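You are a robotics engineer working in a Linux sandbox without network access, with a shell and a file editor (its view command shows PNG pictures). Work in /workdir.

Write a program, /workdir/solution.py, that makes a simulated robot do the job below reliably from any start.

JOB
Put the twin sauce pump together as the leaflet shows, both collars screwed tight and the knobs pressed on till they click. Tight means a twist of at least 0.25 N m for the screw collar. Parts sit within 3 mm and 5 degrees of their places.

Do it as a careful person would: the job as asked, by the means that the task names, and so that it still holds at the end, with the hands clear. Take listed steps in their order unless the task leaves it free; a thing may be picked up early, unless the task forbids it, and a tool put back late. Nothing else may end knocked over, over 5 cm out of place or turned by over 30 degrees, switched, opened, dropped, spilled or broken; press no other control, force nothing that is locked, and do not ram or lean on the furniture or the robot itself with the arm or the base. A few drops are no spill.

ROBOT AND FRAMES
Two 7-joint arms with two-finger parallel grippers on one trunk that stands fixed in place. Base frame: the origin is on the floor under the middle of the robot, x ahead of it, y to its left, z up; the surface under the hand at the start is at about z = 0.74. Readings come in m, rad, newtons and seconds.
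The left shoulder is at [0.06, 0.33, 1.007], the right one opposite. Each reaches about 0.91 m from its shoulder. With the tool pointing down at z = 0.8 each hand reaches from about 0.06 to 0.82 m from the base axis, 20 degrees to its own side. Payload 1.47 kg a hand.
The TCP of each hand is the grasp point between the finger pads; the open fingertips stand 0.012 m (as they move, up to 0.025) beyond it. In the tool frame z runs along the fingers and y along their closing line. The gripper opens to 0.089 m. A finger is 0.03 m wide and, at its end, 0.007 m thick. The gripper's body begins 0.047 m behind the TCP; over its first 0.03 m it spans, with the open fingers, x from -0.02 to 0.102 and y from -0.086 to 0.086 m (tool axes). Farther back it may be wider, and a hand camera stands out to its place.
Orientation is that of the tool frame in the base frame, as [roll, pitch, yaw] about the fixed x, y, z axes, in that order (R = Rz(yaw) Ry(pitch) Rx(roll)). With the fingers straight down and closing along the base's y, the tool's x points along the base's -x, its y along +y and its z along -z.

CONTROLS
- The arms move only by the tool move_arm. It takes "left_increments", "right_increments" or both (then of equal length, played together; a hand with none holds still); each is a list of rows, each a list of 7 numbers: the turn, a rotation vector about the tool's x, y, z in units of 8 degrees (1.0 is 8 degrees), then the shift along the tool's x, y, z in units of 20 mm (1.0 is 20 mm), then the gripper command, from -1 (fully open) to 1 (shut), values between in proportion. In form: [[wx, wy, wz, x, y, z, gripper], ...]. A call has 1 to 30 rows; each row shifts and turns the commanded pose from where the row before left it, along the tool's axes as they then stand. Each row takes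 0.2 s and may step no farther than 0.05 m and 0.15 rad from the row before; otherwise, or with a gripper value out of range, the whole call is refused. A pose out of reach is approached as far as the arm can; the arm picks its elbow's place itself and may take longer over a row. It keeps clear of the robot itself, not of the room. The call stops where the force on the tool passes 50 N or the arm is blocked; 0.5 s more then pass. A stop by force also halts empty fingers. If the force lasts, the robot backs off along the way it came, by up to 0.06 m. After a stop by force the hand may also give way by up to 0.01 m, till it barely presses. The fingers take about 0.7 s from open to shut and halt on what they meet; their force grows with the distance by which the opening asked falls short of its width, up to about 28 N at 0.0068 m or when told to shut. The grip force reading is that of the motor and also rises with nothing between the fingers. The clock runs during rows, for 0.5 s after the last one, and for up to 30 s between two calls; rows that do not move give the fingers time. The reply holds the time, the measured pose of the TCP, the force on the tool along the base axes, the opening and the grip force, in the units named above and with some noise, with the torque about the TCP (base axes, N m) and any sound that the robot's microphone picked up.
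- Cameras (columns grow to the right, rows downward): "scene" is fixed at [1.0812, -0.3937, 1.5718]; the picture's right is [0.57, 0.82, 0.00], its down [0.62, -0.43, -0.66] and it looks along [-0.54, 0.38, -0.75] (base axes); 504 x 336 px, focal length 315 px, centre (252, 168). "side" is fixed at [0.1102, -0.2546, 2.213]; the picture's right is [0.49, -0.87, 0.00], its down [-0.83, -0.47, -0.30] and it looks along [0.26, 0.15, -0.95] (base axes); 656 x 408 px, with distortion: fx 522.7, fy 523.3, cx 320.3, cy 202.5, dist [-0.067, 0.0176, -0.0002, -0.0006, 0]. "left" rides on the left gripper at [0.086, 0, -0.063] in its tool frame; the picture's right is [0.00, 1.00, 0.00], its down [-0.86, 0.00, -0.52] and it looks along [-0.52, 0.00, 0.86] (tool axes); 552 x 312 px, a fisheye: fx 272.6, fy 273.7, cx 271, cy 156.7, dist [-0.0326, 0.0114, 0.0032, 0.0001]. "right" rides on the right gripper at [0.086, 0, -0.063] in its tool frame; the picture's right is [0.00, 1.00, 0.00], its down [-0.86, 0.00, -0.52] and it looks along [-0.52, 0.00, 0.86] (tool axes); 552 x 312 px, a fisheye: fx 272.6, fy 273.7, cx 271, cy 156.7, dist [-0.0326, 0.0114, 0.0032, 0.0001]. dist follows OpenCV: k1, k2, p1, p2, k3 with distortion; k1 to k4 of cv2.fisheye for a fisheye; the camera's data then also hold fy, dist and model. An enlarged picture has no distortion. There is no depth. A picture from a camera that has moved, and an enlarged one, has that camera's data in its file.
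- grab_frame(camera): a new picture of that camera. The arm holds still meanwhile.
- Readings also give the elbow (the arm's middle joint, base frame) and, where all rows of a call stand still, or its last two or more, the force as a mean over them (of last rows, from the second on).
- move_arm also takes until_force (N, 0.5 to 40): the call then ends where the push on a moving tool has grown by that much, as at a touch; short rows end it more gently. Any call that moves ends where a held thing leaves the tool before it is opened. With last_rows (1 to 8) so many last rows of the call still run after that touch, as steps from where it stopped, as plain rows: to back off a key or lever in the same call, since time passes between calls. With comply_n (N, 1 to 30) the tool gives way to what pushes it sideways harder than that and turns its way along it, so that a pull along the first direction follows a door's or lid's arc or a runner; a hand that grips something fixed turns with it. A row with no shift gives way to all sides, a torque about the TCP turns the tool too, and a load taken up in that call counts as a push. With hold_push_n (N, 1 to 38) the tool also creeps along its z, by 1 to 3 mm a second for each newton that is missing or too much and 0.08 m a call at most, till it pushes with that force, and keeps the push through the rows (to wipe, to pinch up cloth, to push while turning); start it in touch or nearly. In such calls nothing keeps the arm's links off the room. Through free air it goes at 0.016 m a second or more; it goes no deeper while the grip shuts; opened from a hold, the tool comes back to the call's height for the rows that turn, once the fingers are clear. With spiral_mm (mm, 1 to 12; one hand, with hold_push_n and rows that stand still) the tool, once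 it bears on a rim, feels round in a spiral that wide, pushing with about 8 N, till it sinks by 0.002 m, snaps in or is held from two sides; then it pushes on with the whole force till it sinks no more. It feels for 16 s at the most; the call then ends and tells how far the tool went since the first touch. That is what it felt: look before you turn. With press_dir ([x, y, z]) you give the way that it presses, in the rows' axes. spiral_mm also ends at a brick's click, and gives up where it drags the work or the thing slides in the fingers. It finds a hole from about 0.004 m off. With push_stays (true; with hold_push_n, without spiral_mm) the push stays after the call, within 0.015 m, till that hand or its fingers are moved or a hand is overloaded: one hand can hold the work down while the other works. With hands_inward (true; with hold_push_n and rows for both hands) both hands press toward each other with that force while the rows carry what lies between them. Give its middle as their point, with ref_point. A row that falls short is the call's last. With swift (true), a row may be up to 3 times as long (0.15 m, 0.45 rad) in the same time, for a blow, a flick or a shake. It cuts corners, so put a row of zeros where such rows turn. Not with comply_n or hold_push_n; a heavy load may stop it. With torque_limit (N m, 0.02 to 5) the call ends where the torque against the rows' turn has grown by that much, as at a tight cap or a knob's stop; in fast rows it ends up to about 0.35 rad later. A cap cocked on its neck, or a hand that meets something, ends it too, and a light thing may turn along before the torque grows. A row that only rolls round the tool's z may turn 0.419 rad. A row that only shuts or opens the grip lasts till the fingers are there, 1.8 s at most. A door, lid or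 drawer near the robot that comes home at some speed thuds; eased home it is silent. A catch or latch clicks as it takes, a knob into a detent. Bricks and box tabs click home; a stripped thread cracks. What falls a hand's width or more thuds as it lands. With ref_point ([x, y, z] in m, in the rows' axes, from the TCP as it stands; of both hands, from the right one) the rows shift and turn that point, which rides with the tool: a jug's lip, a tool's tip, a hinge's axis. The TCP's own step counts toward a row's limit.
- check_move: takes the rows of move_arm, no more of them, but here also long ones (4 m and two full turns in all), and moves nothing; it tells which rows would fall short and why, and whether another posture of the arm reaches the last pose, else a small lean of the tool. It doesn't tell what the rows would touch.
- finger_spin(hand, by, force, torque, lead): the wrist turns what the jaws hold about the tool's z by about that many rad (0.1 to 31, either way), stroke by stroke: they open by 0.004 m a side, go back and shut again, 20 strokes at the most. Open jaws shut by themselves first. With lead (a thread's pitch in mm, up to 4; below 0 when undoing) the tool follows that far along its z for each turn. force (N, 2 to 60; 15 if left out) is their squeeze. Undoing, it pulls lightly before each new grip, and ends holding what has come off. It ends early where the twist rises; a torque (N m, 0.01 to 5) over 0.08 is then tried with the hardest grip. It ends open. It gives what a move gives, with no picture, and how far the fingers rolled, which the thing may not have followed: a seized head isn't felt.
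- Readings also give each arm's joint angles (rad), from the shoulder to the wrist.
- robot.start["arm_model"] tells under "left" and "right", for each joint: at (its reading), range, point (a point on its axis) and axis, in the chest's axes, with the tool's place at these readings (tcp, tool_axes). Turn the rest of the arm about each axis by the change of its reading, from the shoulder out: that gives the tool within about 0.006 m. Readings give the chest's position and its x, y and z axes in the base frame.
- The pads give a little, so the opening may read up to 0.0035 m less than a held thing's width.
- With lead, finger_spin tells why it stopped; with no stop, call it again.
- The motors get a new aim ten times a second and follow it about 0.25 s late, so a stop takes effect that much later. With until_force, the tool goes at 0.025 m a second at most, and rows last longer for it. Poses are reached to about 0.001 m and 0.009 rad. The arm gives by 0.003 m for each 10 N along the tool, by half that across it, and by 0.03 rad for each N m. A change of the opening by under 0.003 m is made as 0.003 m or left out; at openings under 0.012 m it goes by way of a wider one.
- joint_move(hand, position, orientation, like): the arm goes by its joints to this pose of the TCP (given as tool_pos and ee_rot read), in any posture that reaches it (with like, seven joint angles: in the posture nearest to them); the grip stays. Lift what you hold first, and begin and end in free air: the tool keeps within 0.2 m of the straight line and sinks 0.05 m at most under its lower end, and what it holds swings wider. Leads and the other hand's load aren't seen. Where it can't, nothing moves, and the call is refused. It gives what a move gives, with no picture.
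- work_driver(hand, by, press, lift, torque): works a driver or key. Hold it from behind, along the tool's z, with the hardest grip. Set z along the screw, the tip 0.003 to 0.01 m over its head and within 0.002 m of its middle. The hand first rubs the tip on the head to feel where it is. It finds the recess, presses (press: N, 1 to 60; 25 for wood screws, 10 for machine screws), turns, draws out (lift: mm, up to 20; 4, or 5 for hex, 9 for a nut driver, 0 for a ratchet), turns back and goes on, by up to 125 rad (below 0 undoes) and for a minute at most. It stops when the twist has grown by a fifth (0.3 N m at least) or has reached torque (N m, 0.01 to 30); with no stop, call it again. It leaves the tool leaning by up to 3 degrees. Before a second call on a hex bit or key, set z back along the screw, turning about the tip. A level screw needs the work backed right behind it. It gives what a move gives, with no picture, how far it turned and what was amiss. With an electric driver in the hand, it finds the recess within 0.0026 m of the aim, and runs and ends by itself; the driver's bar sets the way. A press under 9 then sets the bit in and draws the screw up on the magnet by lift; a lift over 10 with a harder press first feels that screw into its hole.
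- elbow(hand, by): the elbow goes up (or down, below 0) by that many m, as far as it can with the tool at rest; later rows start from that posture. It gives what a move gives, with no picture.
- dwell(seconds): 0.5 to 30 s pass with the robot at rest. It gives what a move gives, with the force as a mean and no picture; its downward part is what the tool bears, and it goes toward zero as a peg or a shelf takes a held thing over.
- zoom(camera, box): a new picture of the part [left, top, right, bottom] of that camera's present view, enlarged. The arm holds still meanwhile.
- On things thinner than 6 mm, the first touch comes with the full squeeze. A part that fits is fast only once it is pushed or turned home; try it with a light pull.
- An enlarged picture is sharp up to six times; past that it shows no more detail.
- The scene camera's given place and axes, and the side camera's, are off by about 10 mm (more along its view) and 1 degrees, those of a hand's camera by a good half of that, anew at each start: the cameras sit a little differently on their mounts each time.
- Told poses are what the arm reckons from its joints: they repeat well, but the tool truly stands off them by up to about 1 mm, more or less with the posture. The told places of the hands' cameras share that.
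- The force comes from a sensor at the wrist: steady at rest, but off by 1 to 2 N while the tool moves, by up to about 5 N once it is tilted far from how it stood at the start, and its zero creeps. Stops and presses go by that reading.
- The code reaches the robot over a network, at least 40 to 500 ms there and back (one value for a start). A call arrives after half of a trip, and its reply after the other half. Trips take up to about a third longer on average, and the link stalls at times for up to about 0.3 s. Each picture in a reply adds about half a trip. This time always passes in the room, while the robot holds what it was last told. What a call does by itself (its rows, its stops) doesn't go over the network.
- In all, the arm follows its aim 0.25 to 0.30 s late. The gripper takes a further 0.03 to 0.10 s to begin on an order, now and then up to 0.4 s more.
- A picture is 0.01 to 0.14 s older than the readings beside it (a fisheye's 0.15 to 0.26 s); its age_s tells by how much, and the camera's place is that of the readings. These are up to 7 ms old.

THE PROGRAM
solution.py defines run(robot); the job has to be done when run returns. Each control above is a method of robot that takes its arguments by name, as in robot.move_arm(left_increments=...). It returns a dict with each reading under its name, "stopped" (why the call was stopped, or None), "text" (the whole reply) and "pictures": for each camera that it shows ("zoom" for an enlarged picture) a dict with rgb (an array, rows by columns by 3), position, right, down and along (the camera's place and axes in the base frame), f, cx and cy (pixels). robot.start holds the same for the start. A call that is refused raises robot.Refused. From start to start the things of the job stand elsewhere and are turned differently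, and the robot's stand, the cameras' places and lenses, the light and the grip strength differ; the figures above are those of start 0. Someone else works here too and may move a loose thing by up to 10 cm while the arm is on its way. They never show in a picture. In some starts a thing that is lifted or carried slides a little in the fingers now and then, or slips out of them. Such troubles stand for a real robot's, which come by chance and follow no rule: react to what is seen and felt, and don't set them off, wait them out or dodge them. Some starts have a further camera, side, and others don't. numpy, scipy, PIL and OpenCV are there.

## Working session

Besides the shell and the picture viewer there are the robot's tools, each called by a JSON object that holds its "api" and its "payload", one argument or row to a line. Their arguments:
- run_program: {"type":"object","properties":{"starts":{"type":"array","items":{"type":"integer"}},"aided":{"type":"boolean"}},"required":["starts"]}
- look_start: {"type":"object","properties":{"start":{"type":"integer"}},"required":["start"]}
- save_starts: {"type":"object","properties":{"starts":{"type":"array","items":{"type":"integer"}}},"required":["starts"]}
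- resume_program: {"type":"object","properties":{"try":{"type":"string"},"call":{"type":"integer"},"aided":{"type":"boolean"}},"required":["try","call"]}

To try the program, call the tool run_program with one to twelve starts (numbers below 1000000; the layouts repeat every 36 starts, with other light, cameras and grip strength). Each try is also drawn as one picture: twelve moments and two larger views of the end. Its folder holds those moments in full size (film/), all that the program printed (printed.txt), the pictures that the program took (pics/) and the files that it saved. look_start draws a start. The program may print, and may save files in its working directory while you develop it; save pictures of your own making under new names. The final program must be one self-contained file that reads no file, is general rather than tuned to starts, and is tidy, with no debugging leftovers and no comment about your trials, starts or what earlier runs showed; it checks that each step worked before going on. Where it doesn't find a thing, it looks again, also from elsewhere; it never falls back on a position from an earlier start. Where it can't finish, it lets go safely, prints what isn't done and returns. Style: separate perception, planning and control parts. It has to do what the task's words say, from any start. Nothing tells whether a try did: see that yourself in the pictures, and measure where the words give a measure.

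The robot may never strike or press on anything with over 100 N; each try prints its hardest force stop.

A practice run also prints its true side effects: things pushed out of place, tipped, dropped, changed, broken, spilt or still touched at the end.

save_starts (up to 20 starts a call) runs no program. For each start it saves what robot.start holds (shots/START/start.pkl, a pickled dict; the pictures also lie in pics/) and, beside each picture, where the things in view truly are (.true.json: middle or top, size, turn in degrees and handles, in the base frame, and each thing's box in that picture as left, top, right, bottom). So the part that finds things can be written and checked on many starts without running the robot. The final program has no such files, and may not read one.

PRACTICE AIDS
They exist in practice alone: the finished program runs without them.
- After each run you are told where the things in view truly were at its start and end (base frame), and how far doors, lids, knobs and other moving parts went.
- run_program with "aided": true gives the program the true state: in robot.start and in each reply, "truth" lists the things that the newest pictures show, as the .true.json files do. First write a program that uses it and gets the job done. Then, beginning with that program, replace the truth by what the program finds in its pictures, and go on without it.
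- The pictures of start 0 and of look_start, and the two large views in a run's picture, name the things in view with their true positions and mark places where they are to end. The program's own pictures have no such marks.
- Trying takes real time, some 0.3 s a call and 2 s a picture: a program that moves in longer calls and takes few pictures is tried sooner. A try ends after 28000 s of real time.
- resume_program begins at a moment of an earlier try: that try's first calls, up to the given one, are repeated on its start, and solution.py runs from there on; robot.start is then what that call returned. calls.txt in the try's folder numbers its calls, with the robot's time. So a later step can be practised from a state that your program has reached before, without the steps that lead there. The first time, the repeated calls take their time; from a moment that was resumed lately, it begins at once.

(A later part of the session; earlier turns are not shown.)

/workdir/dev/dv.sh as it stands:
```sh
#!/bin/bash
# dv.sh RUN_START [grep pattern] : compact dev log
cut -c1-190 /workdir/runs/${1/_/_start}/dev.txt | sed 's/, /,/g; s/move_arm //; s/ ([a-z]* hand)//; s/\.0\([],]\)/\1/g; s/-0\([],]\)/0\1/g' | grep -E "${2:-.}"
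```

{"api": "run_program", "payload": {
  "starts": [30,21,27,33,34,35,6,9,10,12,1,2],
  "aided": true
}}

```text
start 30: the program ran to its end; ended at 1053 s after 516 calls; force stops 0; side effects: none; picture: runs/027_start30/film.png
truly, at the start (base frame, m): pump stand middle [0.597, 0.044, 0.762], turned -91.0 degrees; drip tray middle [0.427, 0.014, 0.749], turned -83.0 degrees; red tub middle [0.608, -0.165, 0.787], turned -68.0 degrees; spout lid middle [0.702, 0.456, 0.756], turned 59.0 degrees; pump barrel middle [0.563, 0.334, 0.794], turned -130.0 degrees; valve ball middle [0.441, 0.242, 0.768], turned -87.0 degrees; spring middle [0.375, 0.321, 0.758], turned 11.0 degrees; plunger middle [0.382, 0.156, 0.777], turned -163.0 degrees; brown tub middle [0.694, 0.301, 0.787], turned -2.0 degrees; spout lid middle [0.831, -0.371, 0.756], turned 53.0 degrees; pump barrel middle [0.475, -0.411, 0.794], turned 123.0 degrees; valve ball middle [0.435, -0.165, 0.768], turned -90.0 degrees; spring middle [0.679, -0.289, 0.758], turned 30.0 degrees; plunger middle [0.641, -0.415, 0.777], turned -138.0 degrees; screw collar middle [0.518, 0.226, 0.748], turned -160.0 degrees; push knob middle [0.605, 0.252, 0.749], turned -161.0 degrees
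truly, at the end (base frame, m): pump stand middle [0.597, 0.044, 0.762], turned -91.0 degrees; drip tray middle [0.534, 0.045, 0.761], turned 89.0 degrees; red tub middle [0.641, 0.103, 0.799], turned 178.0 degrees; spout lid middle [0.608, 0.103, 0.857], turned -92.0 degrees; pump barrel middle [0.64, 0.102, 0.823], turned 164.0 degrees; valve ball middle [0.64, 0.102, 0.812], turned 87.0 degrees; spring middle [0.641, 0.103, 0.839], turned -69.0 degrees; plunger middle [0.64, 0.102, 0.894], turned 105.0 degrees; brown tub middle [0.639, -0.017, 0.799], turned -92.0 degrees; spout lid middle [0.606, -0.016, 0.857], turned -92.0 degrees; pump barrel middle [0.638, -0.017, 0.823], turned 64.0 degrees; valve ball middle [0.638, -0.017, 0.812], turned -92.0 degrees; spring middle [0.639, -0.017, 0.839], turned -23.0 degrees; plunger middle [0.638, -0.018, 0.894], turned 170.0 degrees; screw collar middle [0.64, 0.102, 0.871], turned 136.0 degrees; push knob middle [0.64, 0.102, 0.932], turned 149.0 degrees
The pump is put together.

start 21: the program ran to its end; ended at 1154 s after 505 calls; force stops 0; side effects: none; picture: runs/027_start21/film.png
truly, at the start (base frame, m): pump stand middle [0.609, -0.078, 0.762], turned -93.0 degrees; drip tray middle [0.436, -0.096, 0.749], turned -78.0 degrees; red tub middle [0.67, -0.292, 0.787], turned -90.0 degrees; spout lid middle [0.648, 0.298, 0.756], turned -97.0 degrees; pump barrel middle [0.498, 0.223, 0.794], turned 109.0 degrees; valve ball middle [0.427, 0.069, 0.768], turned -87.0 degrees; spring middle [0.454, 0.283, 0.758], turned -123.0 degrees; plunger middle [0.648, 0.393, 0.777], turned -91.0 degrees; brown tub middle [0.641, 0.158, 0.787], turned 88.0 degrees; spout lid middle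 [0.85, -0.389, 0.756], turned 94.0 degrees; pump barrel middle [0.623, -0.386, 0.794], turned 95.0 degrees; valve ball middle [0.502, -0.314, 0.768], turned -106.0 degrees; spring middle [0.466, -0.258, 0.758], turned 34.0 degrees; plunger middle [0.757, -0.282, 0.777], turned 26.0 degrees; screw collar middle [0.535, 0.133, 0.748], turned 173.0 degrees; push knob middle [0.733, 0.112, 0.749], turned -109.0 degrees
truly, at the end (base frame, m): pump stand middle [0.609, -0.078, 0.762], turned -93.0 degrees; drip tray middle [0.546, -0.074, 0.761], turned 87.0 degrees; red tub middle [0.655, -0.02, 0.799], turned -93.0 degrees; spout lid middle [0.623, -0.017, 0.857], turned -95.0 degrees; pump barrel middle [0.655, -0.02, 0.823], turned 90.0 degrees; valve ball middle [0.654, -0.02, 0.812], turned 86.0 degrees; spring middle [0.655, -0.02, 0.839], turned 78.0 degrees; plunger middle [0.655, -0.02, 0.894], turned 166.0 degrees; brown tub middle [0.649, -0.14, 0.799], turned 176.0 degrees; spout lid middle [0.615, -0.137, 0.857], turned -95.0 degrees; pump barrel middle [0.648, -0.14, 0.823], turned 44.0 degrees; valve ball middle [0.648, -0.14, 0.812], turned -94.0 degrees; spring middle [0.648, -0.14, 0.839], turned -41.0 degrees; plunger middle [0.648, -0.14, 0.894], turned 62.0 degrees; screw collar middle [0.656, -0.02, 0.871], turned -21.0 degrees; push knob middle [0.655, -0.02, 0.932], turned 180.0 degrees
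The pump is put together.

start 27: the program ran to its end; ended at 1087 s after 554 calls; force stops 0; side effects: none; picture: runs/027_start27/film.png
truly, at the start (base frame, m): pump stand middle [0.626, -0.006, 0.762], turned 7.0 degrees; drip tray middle [0.424, -0.083, 0.749], turned -77.0 degrees; red tub middle [0.663, -0.286, 0.787], turned 34.0 degrees; spout lid middle [0.569, 0.368, 0.756], turned -173.0 degrees; pump barrel middle [0.41, 0.252, 0.794], turned 13.0 degrees; valve ball middle [0.448, 0.101, 0.768], turned -87.0 degrees; spring middle [0.473, 0.36, 0.758], turned -7.0 degrees; plunger middle [0.447, 0.403, 0.777], turned -137.0 degrees; brown tub middle [0.67, 0.223, 0.787], turned -9.0 degrees; spout lid middle [0.637, -0.422, 0.756], turned -90.0 degrees; pump barrel middle [0.497, -0.363, 0.794], turned -12.0 degrees; valve ball middle [0.47, -0.273, 0.768], turned -96.0 degrees; spring middle [0.668, -0.57, 0.758], turned 18.0 degrees; plunger middle [0.523, -0.529, 0.777], turned 137.0 degrees; screw collar middle [0.778, 0.257, 0.748], turned -98.0 degrees; push knob middle [0.54, 0.174, 0.749], turned 30.0 degrees
truly, at the end (base frame, m): pump stand middle [0.626, -0.006, 0.762], turned 7.0 degrees; drip tray middle [0.634, -0.069, 0.761], turned 7.0 degrees; red tub middle [0.561, 0.03, 0.799], turned 6.0 degrees; spout lid middle [0.683, 0.01, 0.857], turned 5.0 degrees; pump barrel middle [0.679, 0.042, 0.823], turned -132.0 degrees; valve ball middle [0.68, 0.042, 0.812], turned 25.0 degrees; spring middle [0.68, 0.041, 0.839], turned -114.0 degrees; plunger middle [0.679, 0.042, 0.894], turned 177.0 degrees; brown tub middle [0.681, 0.043, 0.799], turned 5.0 degrees; spout lid middle [0.563, -0.002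, 0.857], turned 6.0 degrees; pump barrel middle [0.559, 0.031, 0.823], turned 15.0 degrees; spring middle [0.558, 0.032, 0.839], turned 80.0 degrees; plunger middle [0.559, 0.031, 0.894], turned -160.0 degrees; screw collar middle [0.68, 0.042, 0.871], turned -119.0 degrees; push knob middle [0.559, 0.031, 0.932], turned 82.0 degrees; screw collar middle [0.56, 0.031, 0.871], turned -142.0 degrees
Trouble: a free move was stopped: stopped in row 5 (right hand): the held thing left the tool; the commanded pose is now the measured one
The pump is put together.

start 33: the program ran to its end; ended at 1179 s after 580 calls; force stops 0; side effects: none; picture: runs/027_start33/film.png
truly, at the start (base frame, m): pump stand middle [0.645, -0.078, 0.762], turned -92.0 degrees; drip tray middle [0.413, -0.033, 0.749], turned -86.0 degrees; red tub middle [0.68, -0.304, 0.787], turned -88.0 degrees; spout lid middle [0.651, 0.322, 0.756], turned 169.0 degrees; pump barrel middle [0.441, 0.31, 0.794], turned -62.0 degrees; valve ball middle [0.444, 0.115, 0.768], turned -91.0 degrees; spring middle [0.519, 0.192, 0.758], turned 61.0 degrees; plunger middle [0.383, 0.142, 0.777], turned 171.0 degrees; brown tub middle [0.664, 0.128, 0.787], turned -53.0 degrees; spout lid middle [0.637, -0.422, 0.756], turned -90.0 degrees; pump barrel middle [0.579, -0.534, 0.794], turned 165.0 degrees; valve ball middle [0.451, -0.199, 0.768], turned -80.0 degrees; spring middle [0.485, 0.031, 0.758], turned 169.0 degrees; plunger middle [0.488, -0.459, 0.777], turned -153.0 degrees; screw collar middle [0.521, 0.124, 0.748], turned 95.0 degrees; push knob middle [0.516, 0.358, 0.749], turned 175.0 degrees
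truly, at the end (base frame, m): pump stand middle [0.645, -0.078, 0.762], turned -92.0 degrees; drip tray middle [0.581, -0.075, 0.761], turned 88.0 degrees; red tub middle [0.69, -0.02, 0.799], turned -4.0 degrees; spout lid middle [0.657, -0.018, 0.857], turned -94.0 degrees; pump barrel middle [0.689, -0.02, 0.823], turned 116.0 degrees; valve ball middle [0.689, -0.02, 0.812], turned 26.0 degrees; spring middle [0.689, -0.02, 0.839], turned -19.0 degrees; plunger middle [0.685, -0.14, 0.894], turned 127.0 degrees; brown tub middle [0.685, -0.14, 0.799], turned -94.0 degrees; spout lid middle [0.652, -0.138, 0.857], turned -94.0 degrees; pump barrel middle [0.685, -0.14, 0.823], turned 98.0 degrees; valve ball middle [0.685, -0.139, 0.812], turned -94.0 degrees; spring middle [0.686, -0.14, 0.839], turned 84.0 degrees; plunger middle [0.689, -0.019, 0.894], turned 140.0 degrees; screw collar middle [0.69, -0.02, 0.871], turned 34.0 degrees; push knob middle [0.689, -0.019, 0.932], turned -57.0 degrees
Trouble: a free move was stopped: stopped (left hand): the held thing left the tool; the commanded pose is now the measured one
Trouble: the fingers do not hold the knob
The pump is put together.

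start 34: the program ran to its end; ended at 1148 s after 532 calls; force stops 0; side effects: none; picture: runs/027_start34/film.png
truly, at the start (base frame, m): pump stand middle [0.605, -0.041, 0.762], turned -88.0 degrees; drip tray middle [0.449, -0.07, 0.749], turned -87.0 degrees; red tub middle [0.541, -0.347, 0.787], turned 176.0 degrees; spout lid middle [0.684, 0.389, 0.756], turned -121.0 degrees; pump barrel middle [0.448, 0.109, 0.794], turned 48.0 degrees; valve ball middle [0.425, 0.188, 0.768], turned -92.0 degrees; spring middle [0.531, 0.306, 0.758], turned 117.0 degrees; plunger middle [0.459, 0.454, 0.777], turned -9.0 degrees; brown tub middle [0.571, 0.217, 0.787], turned 168.0 degrees; spout lid middle [0.701, -0.477, 0.756], turned 52.0 degrees; pump barrel middle [0.444, -0.438, 0.794], turned -20.0 degrees; valve ball middle [0.435, -0.215, 0.768], turned -90.0 degrees; spring middle [0.619, -0.208, 0.758], turned 137.0 degrees; plunger middle [0.397, -0.291, 0.777], turned 83.0 degrees; screw collar middle [0.531, 0.415, 0.748], turned -95.0 degrees; push knob middle [0.74, 0.215, 0.749], turned -152.0 degrees
truly, at the end (base frame, m): pump stand middle [0.605, -0.041, 0.762], turned -88.0 degrees; drip tray middle [0.541, -0.042, 0.761], turned 92.0 degrees; red tub middle [0.646, 0.02, 0.799], turned -180.0 degrees; spout lid middle [0.613, 0.019, 0.857], turned -89.0 degrees; pump barrel middle [0.645, 0.02, 0.823], turned -63.0 degrees; valve ball middle [0.645, 0.02, 0.812], turned -147.0 degrees; spring middle [0.646, 0.02, 0.839], turned 14.0 degrees; plunger middle [0.645, 0.02, 0.894], turned 4.0 degrees; brown tub middle [0.649, -0.1, 0.799], turned -180.0 degrees; spout lid middle [0.615, -0.101, 0.857], turned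 -90.0 degrees; pump barrel middle [0.647, -0.101, 0.823], turned -54.0 degrees; valve ball middle [0.648, -0.1, 0.812], turned -91.0 degrees; spring middle [0.648, -0.101, 0.839], turned 82.0 degrees; plunger middle [0.647, -0.101, 0.894], turned 13.0 degrees; screw collar middle [0.646, 0.019, 0.871], turned 158.0 degrees; push knob middle [0.645, 0.02, 0.932], turned 175.0 degrees
Trouble: a free move was stopped: stopped in row 11 (right hand): the held thing left the tool; the commanded pose is now the measured one
The pump is put together.

start 35: the program ran to its end; ended at 1208 s after 505 calls; force stops 0; side effects: none; picture: runs/027_start35/film.png
truly, at the start (base frame, m): pump stand middle [0.602, 0.033, 0.762], turned -94.0 degrees; drip tray middle [0.427, -0.003, 0.749], turned 78.0 degrees; red tub middle [0.567, -0.316, 0.787], turned 15.0 degrees; spout lid middle [0.841, 0.405, 0.756], turned -107.0 degrees; pump barrel middle [0.483, 0.214, 0.794], turned -79.0 degrees; valve ball middle [0.418, 0.256, 0.768], turned -92.0 degrees; spring middle [0.493, 0.292, 0.758], turned 118.0 degrees; plunger middle [0.532, 0.355, 0.777], turned -113.0 degrees; brown tub middle [0.67, 0.238, 0.787], turned -90.0 degrees; spout lid middle [0.767, -0.365, 0.756], turned 131.0 degrees; pump barrel middle [0.515, -0.219, 0.794], turned 13.0 degrees; valve ball middle [0.438, -0.191, 0.768], turned -91.0 degrees; spring middle [0.374, -0.243, 0.758], turned 93.0 degrees; plunger middle [0.488, -0.365, 0.777], turned -7.0 degrees; screw collar middle [0.571, 0.283, 0.748], turned 81.0 degrees; push knob middle [0.687, 0.335, 0.749], turned -106.0 degrees
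truly, at the end (base frame, m): pump stand middle [0.602, 0.033, 0.762], turned -94.0 degrees; drip tray middle [0.538, 0.038, 0.761], turned -94.0 degrees; red tub middle [0.648, 0.09, 0.799], turned -95.0 degrees; spout lid middle [0.615, 0.094, 0.857], turned -96.0 degrees; pump barrel middle [0.647, 0.09, 0.823], turned -170.0 degrees; valve ball middle [0.648, 0.09, 0.812], turned 83.0 degrees; spring middle [0.648, 0.091, 0.839], turned 57.0 degrees; plunger middle [0.647, 0.091, 0.894], turned -177.0 degrees; brown tub middle [0.64, -0.029, 0.799], turned -95.0 degrees; spout lid middle [0.607, -0.026, 0.857], turned -96.0 degrees; pump barrel middle [0.639, -0.03, 0.823], turned -67.0 degrees; valve ball middle [0.64, -0.03, 0.812], turned -132.0 degrees; spring middle [0.64, -0.03, 0.839], turned 3.0 degrees; plunger middle [0.639, -0.03, 0.894], turned -63.0 degrees; screw collar middle [0.648, 0.091, 0.871], turned 14.0 degrees; push knob middle [0.647, 0.091, 0.932], turned -170.0 degrees
The pump is put together.

start 6: the program ran to its end; ended at 977 s after 503 calls; force stops 0; side effects: none; picture: runs/027_start6/film.png
truly, at the start (base frame, m): pump stand middle [0.54, 0.005, 0.762], turned -90.0 degrees; drip tray middle [0.372, 0.026, 0.749], turned -95.0 degrees; red tub middle [0.645, -0.221, 0.787], turned -174.0 degrees; spout lid middle [0.794, 0.414, 0.756], turned 107.0 degrees; pump barrel middle [0.403, 0.393, 0.794], turned 141.0 degrees; valve ball middle [0.352, 0.253, 0.768], turned -96.0 degrees; spring middle [0.556, 0.329, 0.758], turned -35.0 degrees; plunger middle [0.399, 0.195, 0.777], turned 149.0 degrees; brown tub middle [0.633, 0.213, 0.787], turned -16.0 degrees; spout lid middle [0.705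, -0.349, 0.756], turned -99.0 degrees; pump barrel middle [0.331, -0.206, 0.794], turned -98.0 degrees; valve ball middle [0.385, -0.165, 0.768], turned -90.0 degrees; spring middle [0.548, -0.153, 0.758], turned -101.0 degrees; plunger middle [0.496, -0.281, 0.777], turned 71.0 degrees; screw collar middle [0.529, 0.221, 0.748], turned -20.0 degrees; push knob middle [0.66, 0.373, 0.749], turned -169.0 degrees
truly, at the end (base frame, m): pump stand middle [0.54, 0.005, 0.762], turned -90.0 degrees; drip tray middle [0.477, 0.005, 0.761], turned 90.0 degrees; red tub middle [0.583, 0.065, 0.799], turned 89.0 degrees; spout lid middle [0.55, 0.066, 0.857], turned -90.0 degrees; pump barrel middle [0.583, 0.066, 0.823], turned 75.0 degrees; valve ball middle [0.582, -0.054, 0.812], turned -163.0 degrees; spring middle [0.583, 0.065, 0.839], turned -88.0 degrees; plunger middle [0.582, 0.066, 0.894], turned 107.0 degrees; brown tub middle [0.582, -0.054, 0.799], turned 0.0 degrees; spout lid middle [0.549, -0.054, 0.857], turned -91.0 degrees; pump barrel middle [0.582, -0.054, 0.823], turned -179.0 degrees; valve ball middle [0.583, 0.066, 0.812], turned -31.0 degrees; spring middle [0.582, -0.053, 0.839], turned 57.0 degrees; plunger middle [0.582, -0.053, 0.894], turned -106.0 degrees; screw collar middle [0.583, 0.066, 0.871], turned -81.0 degrees; push knob middle [0.582, 0.066, 0.932], turned 130.0 degrees
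The pump is put together.

start 9: the program ran to its end; ended at 1725 s after 787 calls; force stops 0; side effects: none; picture: runs/027_start9/film.png
truly, at the start (base frame, m): pump stand middle [0.656, 0.049, 0.762], turned -88.0 degrees; drip tray middle [0.493, 0.026, 0.749], turned -90.0 degrees; red tub middle [0.692, -0.19, 0.787], turned 88.0 degrees; spout lid middle [0.799, 0.467, 0.756], turned -159.0 degrees; pump barrel middle [0.459, 0.356, 0.794], turned 32.0 degrees; valve ball middle [0.501, 0.274, 0.768], turned -86.0 degrees; spring middle [0.427, 0.02, 0.758], turned 103.0 degrees; plunger middle [0.521, 0.215, 0.777], turned 103.0 degrees; brown tub middle [0.638, 0.471, 0.787], turned 61.0 degrees; spout lid middle [0.761, -0.382, 0.756], turned -24.0 degrees; pump barrel middle [0.587, -0.375, 0.794], turned 41.0 degrees; valve ball middle [0.468, -0.136, 0.768], turned -86.0 degrees; spring middle [0.616, -0.457, 0.758], turned -41.0 degrees; plunger middle [0.567, -0.141, 0.777], turned 167.0 degrees; screw collar middle [0.76, 0.244, 0.748], turned -5.0 degrees; push knob middle [0.58, 0.331, 0.749], turned -28.0 degrees
truly, at the end (base frame, m): pump stand middle [0.656, 0.049, 0.762], turned -88.0 degrees; drip tray middle [0.593, 0.047, 0.761], turned 92.0 degrees; red tub middle [0.697, 0.11, 0.799], turned -179.0 degrees; spout lid middle [0.664, 0.11, 0.857], turned -90.0 degrees; pump barrel middle [0.696, 0.111, 0.823], turned -135.0 degrees; valve ball middle [0.702, -0.01, 0.812], turned -99.0 degrees; spring middle [0.697, 0.11, 0.839], turned -22.0 degrees; plunger middle [0.701, -0.01, 0.894], turned 54.0 degrees; brown tub middle [0.702, -0.009, 0.799], turned -89.0 degrees; spout lid middle [0.669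, -0.009, 0.857], turned -90.0 degrees; pump barrel middle [0.701, -0.01, 0.823], turned -63.0 degrees; valve ball middle [0.696, 0.111, 0.812], turned -129.0 degrees; spring middle [0.701, -0.01, 0.839], turned -125.0 degrees; plunger middle [0.696, 0.111, 0.894], turned 176.0 degrees; screw collar middle [0.697, 0.11, 0.871], turned -5.0 degrees; push knob middle [0.696, 0.111, 0.932], turned 102.0 degrees
Trouble: the lid does not go home
Trouble: the lid does not go home
Trouble: a free move was stopped: stopped in row 5 (left hand): the held thing left the tool; the commanded pose is now the measured one
The pump is put together.

start 10: the program ran to its end; ended at 1186 s after 533 calls; force stops 0; side effects: none; picture: runs/027_start10/film.png
truly, at the start (base frame, m): pump stand middle [0.629, -0.081, 0.762], turned -87.0 degrees; drip tray middle [0.457, -0.126, 0.749], turned 101.0 degrees; red tub middle [0.657, -0.276, 0.787], turned -179.0 degrees; spout lid middle [0.787, 0.299, 0.756], turned -34.0 degrees; pump barrel middle [0.566, 0.331, 0.794], turned -94.0 degrees; valve ball middle [0.411, 0.026, 0.768], turned -94.0 degrees; spring middle [0.474, 0.268, 0.758], turned 28.0 degrees; plunger middle [0.556, 0.228, 0.777], turned 128.0 degrees; brown tub middle [0.71, 0.125, 0.787], turned 141.0 degrees; spout lid middle [0.636, -0.379, 0.756], turned -90.0 degrees; pump barrel middle [0.444, -0.499, 0.794], turned -63.0 degrees; valve ball middle [0.429, -0.268, 0.768], turned -88.0 degrees; spring middle [0.499, -0.262, 0.758], turned -104.0 degrees; plunger middle [0.398, -0.387, 0.777], turned 138.0 degrees; screw collar middle [0.6, 0.162, 0.748], turned 173.0 degrees; push knob middle [0.491, 0.149, 0.749], turned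 -102.0 degrees
truly, at the end (base frame, m): pump stand middle [0.629, -0.081, 0.762], turned -87.0 degrees; drip tray middle [0.566, -0.085, 0.761], turned -87.0 degrees; red tub middle [0.669, -0.018, 0.799], turned -177.0 degrees; spout lid middle [0.636, -0.019, 0.857], turned -88.0 degrees; pump barrel middle [0.669, -0.019, 0.823], turned 142.0 degrees; valve ball middle [0.669, -0.019, 0.812], turned 84.0 degrees; spring middle [0.668, -0.018, 0.839], turned 15.0 degrees; plunger middle [0.675, -0.139, 0.894], turned 149.0 degrees; brown tub middle [0.676, -0.138, 0.799], turned -177.0 degrees; spout lid middle [0.643, -0.14, 0.857], turned -88.0 degrees; pump barrel middle [0.676, -0.139, 0.823], turned -106.0 degrees; valve ball middle [0.676, -0.139, 0.812], turned -88.0 degrees; spring middle [0.676, -0.138, 0.839], turned -165.0 degrees; plunger middle [0.668, -0.019, 0.894], turned 50.0 degrees; screw collar middle [0.669, -0.018, 0.871], turned -167.0 degrees; push knob middle [0.668, -0.019, 0.932], turned 120.0 degrees
Trouble: the lid is not where it was
The pump is put together.

start 12: the program ran to its end; ended at 1183 s after 506 calls; force stops 0; side effects: none; picture: runs/027_start12/film.png
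truly, at the start (base frame, m): pump stand middle [0.646, -0.063, 0.762], turned 89.0 degrees; drip tray middle [0.483, -0.021, 0.749], turned -88.0 degrees; red tub middle [0.681, -0.324, 0.787], turned 4.0 degrees; spout lid middle [0.606, 0.358, 0.756], turned 141.0 degrees; pump barrel middle [0.576, 0.207, 0.794], turned -90.0 degrees; valve ball middle [0.411, 0.109, 0.768], turned -89.0 degrees; spring middle [0.559, 0.124, 0.758], turned 4.0 degrees; plunger middle [0.479, 0.295, 0.777], turned 33.0 degrees; brown tub middle [0.67, 0.138, 0.787], turned -90.0 degrees; spout lid middle [0.61, -0.509, 0.756], turned 45.0 degrees; pump barrel middle [0.469, -0.494, 0.794], turned 56.0 degrees; valve ball middle [0.429, -0.227, 0.768], turned -95.0 degrees; spring middle [0.839, -0.374, 0.758], turned -147.0 degrees; plunger middle [0.581, -0.273, 0.777], turned -47.0 degrees; screw collar middle [0.497, 0.195, 0.748], turned 38.0 degrees; push knob middle [0.748, 0.226, 0.749], turned -155.0 degrees
truly, at the end (base frame, m): pump stand middle [0.646, -0.063, 0.762], turned 89.0 degrees; drip tray middle [0.711, -0.064, 0.761], turned 89.0 degrees; red tub middle [0.603, -0.122, 0.799], turned -93.0 degrees; spout lid middle [0.638, -0.004, 0.857], turned 87.0 degrees; pump barrel middle [0.605, -0.001, 0.823], turned 55.0 degrees; valve ball middle [0.605, -0.001, 0.812], turned -93.0 degrees; spring middle [0.603, -0.122, 0.839], turned 77.0 degrees; plunger middle [0.605, -0.001, 0.894], turned 139.0 degrees; brown tub middle [0.606, -0.002, 0.799], turned -92.0 degrees; spout lid middle [0.635, -0.124, 0.857], turned 88.0 degrees; pump barrel middle [0.602, -0.122, 0.823], turned -161.0 degrees; valve ball middle [0.602, -0.122, 0.812], turned 88.0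 degrees; spring middle [0.605, -0.002, 0.839], turned -76.0 degrees; plunger middle [0.602, -0.123, 0.894], turned 60.0 degrees; screw collar middle [0.602, -0.123, 0.871], turned 18.0 degrees; push knob middle [0.605, -0.001, 0.932], turned 54.0 degrees
The pump is put together.

start 1: the program ran to its end; ended at 987 s after 500 calls; force stops 0; side effects: none; picture: runs/027_start1/film.png
truly, at the start (base frame, m): pump stand middle [0.553, -0.01, 0.762], turned -87.0 degrees; drip tray middle [0.372, -0.038, 0.749], turned -84.0 degrees; red tub middle [0.62, -0.25, 0.787], turned -87.0 degrees; spout lid middle [0.678, 0.335, 0.756], turned -70.0 degrees; pump barrel middle [0.394, 0.456, 0.794], turned -12.0 degrees; valve ball middle [0.391, 0.18, 0.768], turned -96.0 degrees; spring middle [0.478, 0.329, 0.758], turned 65.0 degrees; plunger middle [0.347, 0.118, 0.777], turned -5.0 degrees; brown tub middle [0.656, 0.186, 0.787], turned -85.0 degrees; spout lid middle [0.577, -0.445, 0.756], turned -176.0 degrees; pump barrel middle [0.78, -0.333, 0.794], turned 91.0 degrees; valve ball middle [0.392, -0.193, 0.768], turned -90.0 degrees; spring middle [0.339, -0.256, 0.758], turned -122.0 degrees; plunger middle [0.448, -0.426, 0.777], turned 135.0 degrees; screw collar middle [0.487, 0.181, 0.748], turned -83.0 degrees; push knob middle [0.57, 0.165, 0.749], turned 152.0 degrees
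truly, at the end (base frame, m): pump stand middle [0.553, -0.01, 0.762], turned -87.0 degrees; drip tray middle [0.49, -0.014, 0.761], turned 93.0 degrees; red tub middle [0.593, 0.052, 0.799], turned 2.0 degrees; spout lid middle [0.561, 0.051, 0.857], turned -88.0 degrees; pump barrel middle [0.593, 0.052, 0.823], turned 179.0 degrees; valve ball middle [0.596, -0.069, 0.812], turned 121.0 degrees; spring middle [0.594, 0.052, 0.839], turned 12.0 degrees; plunger middle [0.593, 0.052, 0.894], turned -94.0 degrees; brown tub middle [0.598, -0.068, 0.799], turned 92.0 degrees; spout lid middle [0.565, -0.069, 0.857], turned -88.0 degrees; pump barrel middle [0.597, -0.069, 0.823], turned 155.0 degrees; valve ball middle [0.594, 0.052, 0.812], turned -88.0 degrees; spring middle [0.597, -0.068, 0.839], turned -178.0 degrees; plunger middle [0.597, -0.069, 0.894], turned 86.0 degrees; screw collar middle [0.593, 0.052, 0.871], turned -133.0 degrees; push knob middle [0.593, 0.052, 0.932], turned 115.0 degrees
The pump is put together.

start 2: the program ran to its end; ended at 1012 s after 536 calls; force stops 0; side effects: none; picture: runs/027_start2/film.png
truly, at the start (base frame, m): pump stand middle [0.613, -0.005, 0.762], turned -89.0 degrees; drip tray middle [0.435, -0.029, 0.749], turned -77.0 degrees; red tub middle [0.708, -0.25, 0.787], turned -123.0 degrees; spout lid middle [0.622, 0.384, 0.756], turned 0.0 degrees; pump barrel middle [0.503, 0.275, 0.794], turned 23.0 degrees; valve ball middle [0.435, 0.161, 0.768], turned -90.0 degrees; spring middle [0.388, 0.151, 0.758], turned -5.0 degrees; plunger middle [0.511, 0.394, 0.777], turned -103.0 degrees; brown tub middle [0.7, 0.219, 0.787], turned -76.0 degrees; spout lid middle [0.69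, -0.411, 0.756], turned -160.0 degrees; pump barrel middle [0.603, -0.216, 0.794], turned 49.0 degrees; valve ball middle [0.4, -0.23, 0.768], turned -88.0 degrees; spring middle [0.473, -0.428, 0.758], turned -36.0 degrees; plunger middle [0.461, -0.335, 0.777], turned 180.0 degrees; screw collar middle [0.517, 0.199, 0.748], turned 42.0 degrees; push knob middle [0.44, 0.392, 0.749], turned -94.0 degrees
truly, at the end (base frame, m): pump stand middle [0.613, -0.005, 0.762], turned -89.0 degrees; drip tray middle [0.549, -0.006, 0.761], turned 91.0 degrees; red tub middle [0.655, 0.056, 0.799], turned -90.0 degrees; spout lid middle [0.622, 0.056, 0.857], turned -90.0 degrees; pump barrel middle [0.654, 0.056, 0.823], turned -95.0 degrees; valve ball middle [0.656, -0.064, 0.812], turned -108.0 degrees; spring middle [0.655, 0.056, 0.839], turned -54.0 degrees; plunger middle [0.653, 0.056, 0.894], turned -164.0 degrees; brown tub middle [0.657, -0.063, 0.799], turned 180.0 degrees; spout lid middle [0.624, -0.064, 0.857], turned -90.0 degrees; pump barrel middle [0.656, -0.063, 0.823], turned -35.0 degrees; valve ball middle [0.654, 0.056, 0.812], turned -68.0 degrees; spring middle [0.657, -0.064, 0.839], turned -101.0 degrees; plunger middle [0.655, -0.064, 0.894], turned 130.0 degrees; screw collar middle [0.655, 0.056, 0.871], turned -60.0 degrees; push knob middle [0.653, 0.056, 0.932], turned -164.0 degrees
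Trouble: the red tub is not where it was
The pump is put together.
```

```bash
cd /workdir/dev; ./dv.sh 027_9 | awk '/PLAN lid/{p=1} /PLAN barrel/{p=0} p' | head -120
```

```text
[140] PLAN lid right w42 lean 20 cost 0.0/0.0 open 60/60 lift 0.14/0.05 clock 328.8
[144] confirm brown tub True d[0.4,0.2,0] r[0,0,0.3] sup 0.63
[148] confirm lid True d[0.2,0,0] r[0,0,0.2] sup 0.74
[156] held lid d[0,-0.1,-0.8] r[0,-0.7,0.2] sup 0.77
[159]    right STOP row 11: touch [] ([701,-8.2,879.6],[0.5,1.3,1.1],[-0.11,0.08,-0.08],40.3)
[159] insert True d[0.8,0.3,0.1] r[0,-0.1,0.1] F [0.5,1.3,1.1] sway [0,0]
[162] seated lid 1 d[0.9,0.2,0.6] r[0,0.4,0] sup 0.65
[162] PLAN lid left w42 lean 20 cost 0.1/0.4 open 60/60 lift 0.14/0.05 clock 373.2
[166] confirm red tub True d[1.4,0,0] r[0,0,0.1] sup 0.82
[170] confirm lid True d[-0.9,-1.2,0] r[0,0,0] sup 0.81
[178] held lid d[1.1,0.2,-0.2] r[-0.2,0.7,0.2] sup 0.61
[181]    left STOP row 10: touch [] ([696.7,109.8,894.5],[0.8,0.3,0.7],[-0.12,0.08,0.09],40.9)
[183]    left STOP row 6: touch [] ([696.8,108.2,896.6],[0.3,0.9,0.2],[-0.13,-0.02,0.03],40.9)
[185]    left STOP row 9: touch [] ([695.2,110.4,895],[0.6,0.4,0.1],[-0.11,0.03,0.02],40.9)
[187]    left STOP row 8: touch [] ([696.9,110.2,894.8],[0.5,1.1,1],[-0.08,0,0.15],40.9)
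[189]    left STOP row 7: touch [] ([695.7,108.2,895.8],[0.3,0.8,-0.2],[-0.13,0.01,0.02],40.3)
[191]    left STOP row 8: touch [] ([698,109.2,895.8],[-0.3,0.9,1],[-0.16,0.01,0.03],40.3)
[193]    left STOP row 7: touch [] ([695.1,108.7,896.2],[0.3,0.7,-0.2],[-0.13,0.03,0.02],40.3)
[195]    left STOP row 7: touch [] ([695.8,110.7,895],[-0.1,0.1,1.1],[-0.07,-0.05,0.06],40.3)
[197]    left STOP row 7: touch [] ([696.3,108.3,895.4],[0.1,0.6,1.6],[-0.18,-0.06,0],40.3)
[199] insert False d[-0.4,0.7,49.4] r[0,0.3,0.3] F [0.1,0.5,-1.2] sway [0,0]
[200] held lid d[0.9,0.2,-1.7] r[0,-0.8,0.1] sup 0.50
[203]    left STOP row 7: touch [] ([696.1,108.5,895.5],[0.3,0.5,-0.6],[-0.09,0.02,0.03],40.3)
[205]    left STOP row 6: touch [] ([697,108.3,895.7],[-0.5,0.8,0.5],[-0.16,0.02,0.04],40.3)
[207]    left STOP row 8: touch [] ([696.4,108.9,895.8],[-0.1,0.8,1],[-0.16,0,0.05],40.3)
[209]    left STOP row 7: touch [] ([696.6,109,895.6],[-0.5,0.9,1.1],[-0.17,0.03,0.06],40.3)
[211]    left STOP row 8: touch [] ([696.3,108,895.5],[0.6,0.7,1],[-0.15,-0.06,0.03],40.3)
[213]    left STOP row 7: touch [] ([697.3,108.7,895.6],[-0.4,0.6,0.6],[-0.13,0,0.02],40.3)
[215]    left STOP row 7: touch [] ([695.5,108,895.8],[0.6,0.5,0.8],[-0.11,-0.01,0.04],40.3)
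[217]    left STOP row 8: touch [] ([695.9,110.3,894.8],[0.4,0.2,-0.6],[-0.03,0,0.04],40.3)
[219]    left STOP row 7: touch [] ([696.8,106.9,895.3],[-0.7,0.7,1],[-0.13,-0.03,0.04],40.3)
[221] insert False d[0,0.6,48.5] r[0.1,0,-0.1] F [0.7,0.1,-1.7] sway [0,0]
[222] held lid d[-0.4,-0.2,0.3] r[-0.1,0.5,0.1] sup 0.47
[225]    left STOP row 8: touch [] ([696.6,109.4,895.4],[-0.3,0.5,1],[-0.06,-0.04,0.03],40.3)
[227]    left STOP row 7: touch [] ([697.1,107.9,895.7],[-0.5,0.7,1.4],[-0.14,0,0.06],40.3)
[229]    left STOP row 7: touch [] ([696.4,109.6,895.5],[0.7,0.3,-0.2],[-0.07,-0.03,0.02],40.3)
[231]    left STOP row 8: touch [] ([697.1,109.5,895.3],[-0.4,0.6,1.1],[-0.05,-0.01,0.06],40.3)
[233]    left STOP row 7: touch [] ([696.2,108.8,895.2],[0,0.6,1.4],[-0.08,-0.06,0.03],40.3)
[235]    left STOP row 5: touch [] ([696.9,109.4,895.5],[-0.5,0.4,0.5],[-0.08,0.01,0.05],40.3)
[237]    left STOP row 7: touch [] ([695.9,108.5,895.4],[-0.1,0.5,1.1],[-0.04,-0.02,0.04],40.3)
[239]    left STOP row 7: touch [] ([696.4,110.6,894.8],[0.3,0.4,0.8],[-0.02,-0.07,0.07],40.3)
[241]    left STOP row 6: touch [] ([696.7,107.2,895.6],[0.3,0.3,-0.3],[-0.06,0,0.03],40.3)
[243] insert False d[-0.7,0.7,49.7] r[0.2,0,0.3] F [0.3,0.2,-1] sway [0,0]
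[243] PRINT Trouble: the lid does not go home
[247] held NONE
[247] held lid d[0,0,0] r[0,0,0] sup 0.28
[249]    left STOP row 9: touch [] ([809.2,437.2,790.2],[-0.1,0.4,-0.1],[-0.06,0.03,0],40.3)
[267] update leaflet[816,-25] rack[500,275] rack[467,-135] barrel[587,-375] barrel[459,357] collar[643,-290] collar[760,244] knob[579,-275] knob[579,332] ball[467,-135] ball[500,2
[279] recognise lid True 4 [810.7,437.7,6.1] t0 foot-0 from t0 sup 0.79 ev 164 err 9
[279] PLAN lid left w42 lean 20 cost 0.2/0.4 open 60/60 lift 0.14/0.05 clock 607.7
[282] confirm red tub True d[0,-0.2,0] r[0,0,-1] sup 0.80
[286] confirm lid True d[-0.6,-0.1,0] r[0,0,0.2] sup 0.75
[294] held lid d[0.6,0.4,0.1] r[0,1.4,0.1] sup 0.43
[297]    left STOP row 9: touch [] ([696.5,109.5,895.5],[0.1,0,0.8],[0.01,-0.02,0.12],40.9)
[299]    left STOP row 7: touch [] ([696.7,109.6,895.9],[0.2,0.6,1.1],[0,-0.02,0.1],40.9)
[301]    left STOP row 7: touch [] ([695.5,109.7,896.2],[0.9,0,1.1],[-0.09,0.06,0.05],40.3)
[303]    left STOP row 8: touch [] ([696.1,109.8,895.8],[-0.5,0,0.9],[0.03,-0.02,0.08],40.3)
[305]    left STOP row 7: touch [] ([696.3,108.8,896.7],[0.2,0.2,-0.2],[-0.04,-0.01,0.02],40.3)
[307]    left STOP row 7: touch [] ([697,109.6,896.4],[-0.7,0.1,1],[0.02,0,0.07],40.3)
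[309]    left STOP row 7: touch [] ([694.4,109.9,896.2],[0.8,0.3,1],[-0.01,0.04,0.05],40.3)
[311]    left STOP row 8: touch [] ([696.3,110,895.6],[-0.1,-0.2,1.1],[-0.01,0,0.1],40.3)
[313]    left STOP row 7: touch [] ([696.4,108.1,896.6],[-0.4,0.5,1.9],[-0.12,-0.03,0],40.3)
[315] insert False d[-0.8,0.9,49.3] r[0.5,0.1,-0.4] F [0.4,0,-0.9] sway [0,0]
[316] held lid d[1.2,-0.1,-0.6] r[0.1,-0.2,0.1] sup 0.53
[319]    left STOP row 7: touch [] ([696.6,108.2,896.9],[-0.6,0.1,0.9],[-0.03,-0.02,0.03],40.3)
[321]    left STOP row 7: touch [] ([697.2,107.2,897.2],[-0.5,0.2,1.5],[-0.07,0.01,0.05],40.3)
[323]    left STOP row 8: touch [] ([695.5,109.8,895.7],[0.5,0.1,1.5],[-0.08,0.05,0.05],40.3)
[325]    left STOP row 7: touch [] ([696.8,108,896.7],[-0.6,0.1,1.2],[-0.04,-0.02,0.07],40.3)
[327]    left STOP row 8: touch [] ([697,107.2,896.7],[-0.8,0.2,1.5],[-0.04,-0.04,0.07],40.3)
[329]    left STOP row 7: touch [] ([698.1,108.1,897.2],[-0.2,-0.1,1.5],[-0.05,-0.01,0.01],40.3)
[331]    left STOP row 8: touch [] ([695.3,108.8,896.4],[0.4,0.5,0.5],[-0.06,-0.01,0.03],40.3)
[333]    left STOP row 8: touch [] ([696.2,109.6,896],[-0.3,0.1,1.1],[-0.05,-0.05,0.07],40.3)
[335]    left STOP row 6: touch [] ([697.2,106.3,897.1],[-0.1,-0.2,1.1],[-0.04,-0.03,0.02],40.3)
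[337] insert False d[-0.5,0.2,49.2] r[0.2,0.2,0] F [0,-0.2,-0.4] sway [0,0]
[338] held lid d[0.2,0.2,-0.4] r[0,0.7,0] sup 0.48
[341]    left STOP row 6: touch [] ([696.4,108.9,896.7],[-0.8,0.2,1.4],[-0.07,-0.03,0.03],40.3)
[343]    left STOP row 7: touch [] ([696.5,107.8,896.7],[-0.7,0.2,1.5],[-0.07,-0.04,0.03],40.3)
[345]    left STOP row 7: touch [] ([696.5,109.4,896.6],[-0.6,0.1,1.3],[-0.08,-0.06,0.03],40.3)
[347]    left STOP row 7: touch [] ([696.3,109.8,896],[-0.9,0.2,1.3],[0,-0.04,0.06],40.3)
[349]    left STOP row 7: touch [] ([696.4,108,896.5],[-0.2,0,1.1],[-0.06,-0.04,0],40.3)
[351]    left STOP row 8: touch [] ([697.9,109,896.7],[-0.4,-0.3,1.6],[0.03,-0.1,0],40.3)
[353]    left STOP row 7: touch [] ([694.6,109,896.9],[0,0.4,1],[-0.11,-0.07,0],40.3)
[355]    left STOP row 8: touch [] ([696.1,109.8,896],[-0.2,-0.7,1.2],[0,-0.03,0.1],40.3)
[357]    left STOP row 7: touch [] ([696.5,107.9,896.5],[-0.3,0,1.5],[-0.07,-0.01,0.04],40.3)
[359] insert False d[-0.6,-0.2,49.7] r[-0.1,0,0] F [-0.1,-0.4,-0.7] sway [0,0]
[359] PRINT Trouble: the lid does not go home
[363] held NONE
[363] held lid d[0,0,0] r[0,0,0] sup 0.33
[365]    left STOP row 9: touch [] ([809.7,438,790.1],[-0.8,-0.3,2.1],[0.07,-0.05,0.02],40.3)
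[383] update leaflet[816,-25] rack[500,275] rack[467,-135] barrel[587,-375] barrel[459,357] collar[643,-290] collar[760,244] knob[579,-275] knob[579,332] ball[467,-135] ball[500,2
[395] recognise lid True 4 [811.3,438.1,6.1] t0 foot-0 from t0 sup 0.77 ev 153 err 7
[395] PLAN lid left w42 lean 20 cost 0.3/0.4 open 60/60 lift 0.14/0.05 clock 860.1
[398] confirm red tub True d[-0.1,0.2,0] r[0,0,-0.4] sup 0.81
[402] confirm lid True d[-0.8,-0.5,0] r[0,0,0.4] sup 0.75
[410] held lid d[0.9,0.3,-1] r[-0.1,0.1,0.7] sup 0.82
[413]    left STOP row 11: touch [] ([696.8,109.4,890.8],[-0.2,0.3,1.3],[-0.09,-0.02,0.05],41.2)
[413] insert True d[0.6,0,0.8] r[-0.3,0,0.2] F [-0.2,0.3,1.3] sway [0,0]
[416] seated lid 1 d[0.3,0,0.1] r[-0.3,0.4,-0.6] sup 0.67
```

```bash
cd /workdir/dev; grep -c REFUSED ../runs/027*/dev.txt; grep -h SHIFT ../runs/027*/dev.txt; grep -h "insert False" ../runs/027*/dev.txt | cut -c1-150; grep -c "insert False" ../runs/027*/dev.txt; grep -h END ../runs/027*/dev.txt
```

```text
../runs/027_start1/dev.txt:0
../runs/027_start10/dev.txt:0
../runs/027_start12/dev.txt:0
../runs/027_start2/dev.txt:0
../runs/027_start21/dev.txt:0
../runs/027_start27/dev.txt:1
../runs/027_start30/dev.txt:0
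../runs/027_start33/dev.txt:0
../runs/027_start34/dev.txt:0
../runs/027_start35/dev.txt:0
../runs/027_start6/dev.txt:0
../runs/027_start9/dev.txt:0
[159] PLAN lid SHIFT [560.0, -216.0] right w42 lean 20 cost 0.0/0.0 open 60/60 lift 0.14/0.14 clock 330.7
[199] insert False d[-0.4, 0.7, 49.4] r[-0.0, 0.3, 0.3] F [0.1, 0.5, -1.2] sway [0.0, 0.0]
[221] insert False d[-0.0, 0.6, 48.5] r[0.1, -0.0, -0.1] F [0.7, 0.1, -1.7] sway [0.0, 0.0]
[243] insert False d[-0.7, 0.7, 49.7] r[0.2, -0.0, 0.3] F [0.3, 0.2, -1.0] sway [0.0, 0.0]
[315] insert False d[-0.8, 0.9, 49.3] r[0.5, 0.1, -0.4] F [0.4, 0.0, -0.9] sway [0.0, 0.0]
[337] insert False d[-0.5, 0.2, 49.2] r[0.2, 0.2, 0.0] F [0.0, -0.2, -0.4] sway [0.0, 0.0]
[359] insert False d[-0.6, -0.2, 49.7] r[-0.1, 0.0, 0.0] F [-0.1, -0.4, -0.7] sway [0.0, 0.0]
../runs/027_start1/dev.txt:0
../runs/027_start10/dev.txt:0
../runs/027_start12/dev.txt:0
../runs/027_start2/dev.txt:0
../runs/027_start21/dev.txt:0
../runs/027_start27/dev.txt:0
../runs/027_start30/dev.txt:0
../runs/027_start33/dev.txt:0
../runs/027_start34/dev.txt:0
../runs/027_start35/dev.txt:0
../runs/027_start6/dev.txt:0
../runs/027_start9/dev.txt:6
[500] END wall 1232 cpu 126 clock 986.6
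[533] END wall 1411 cpu 164 clock 1185.9
[506] END wall 1338 cpu 129 clock 1183.1
[536] END wall 1277 cpu 146 clock 1011.9
[505] END wall 1313 cpu 124 clock 1153.7
[553] END wall 1329 cpu 138 clock 1087.1
[516] END wall 1263 cpu 128 clock 1052.6
[580] END wall 1380 cpu 152 clock 1178.9
[532] END wall 1376 cpu 162 clock 1147.4
[505] END wall 1358 cpu 125 clock 1207.7
[503] END wall 1289 cpu 129 clock 976.6
[787] END wall 1794 cpu 213 clock 1724.7
```

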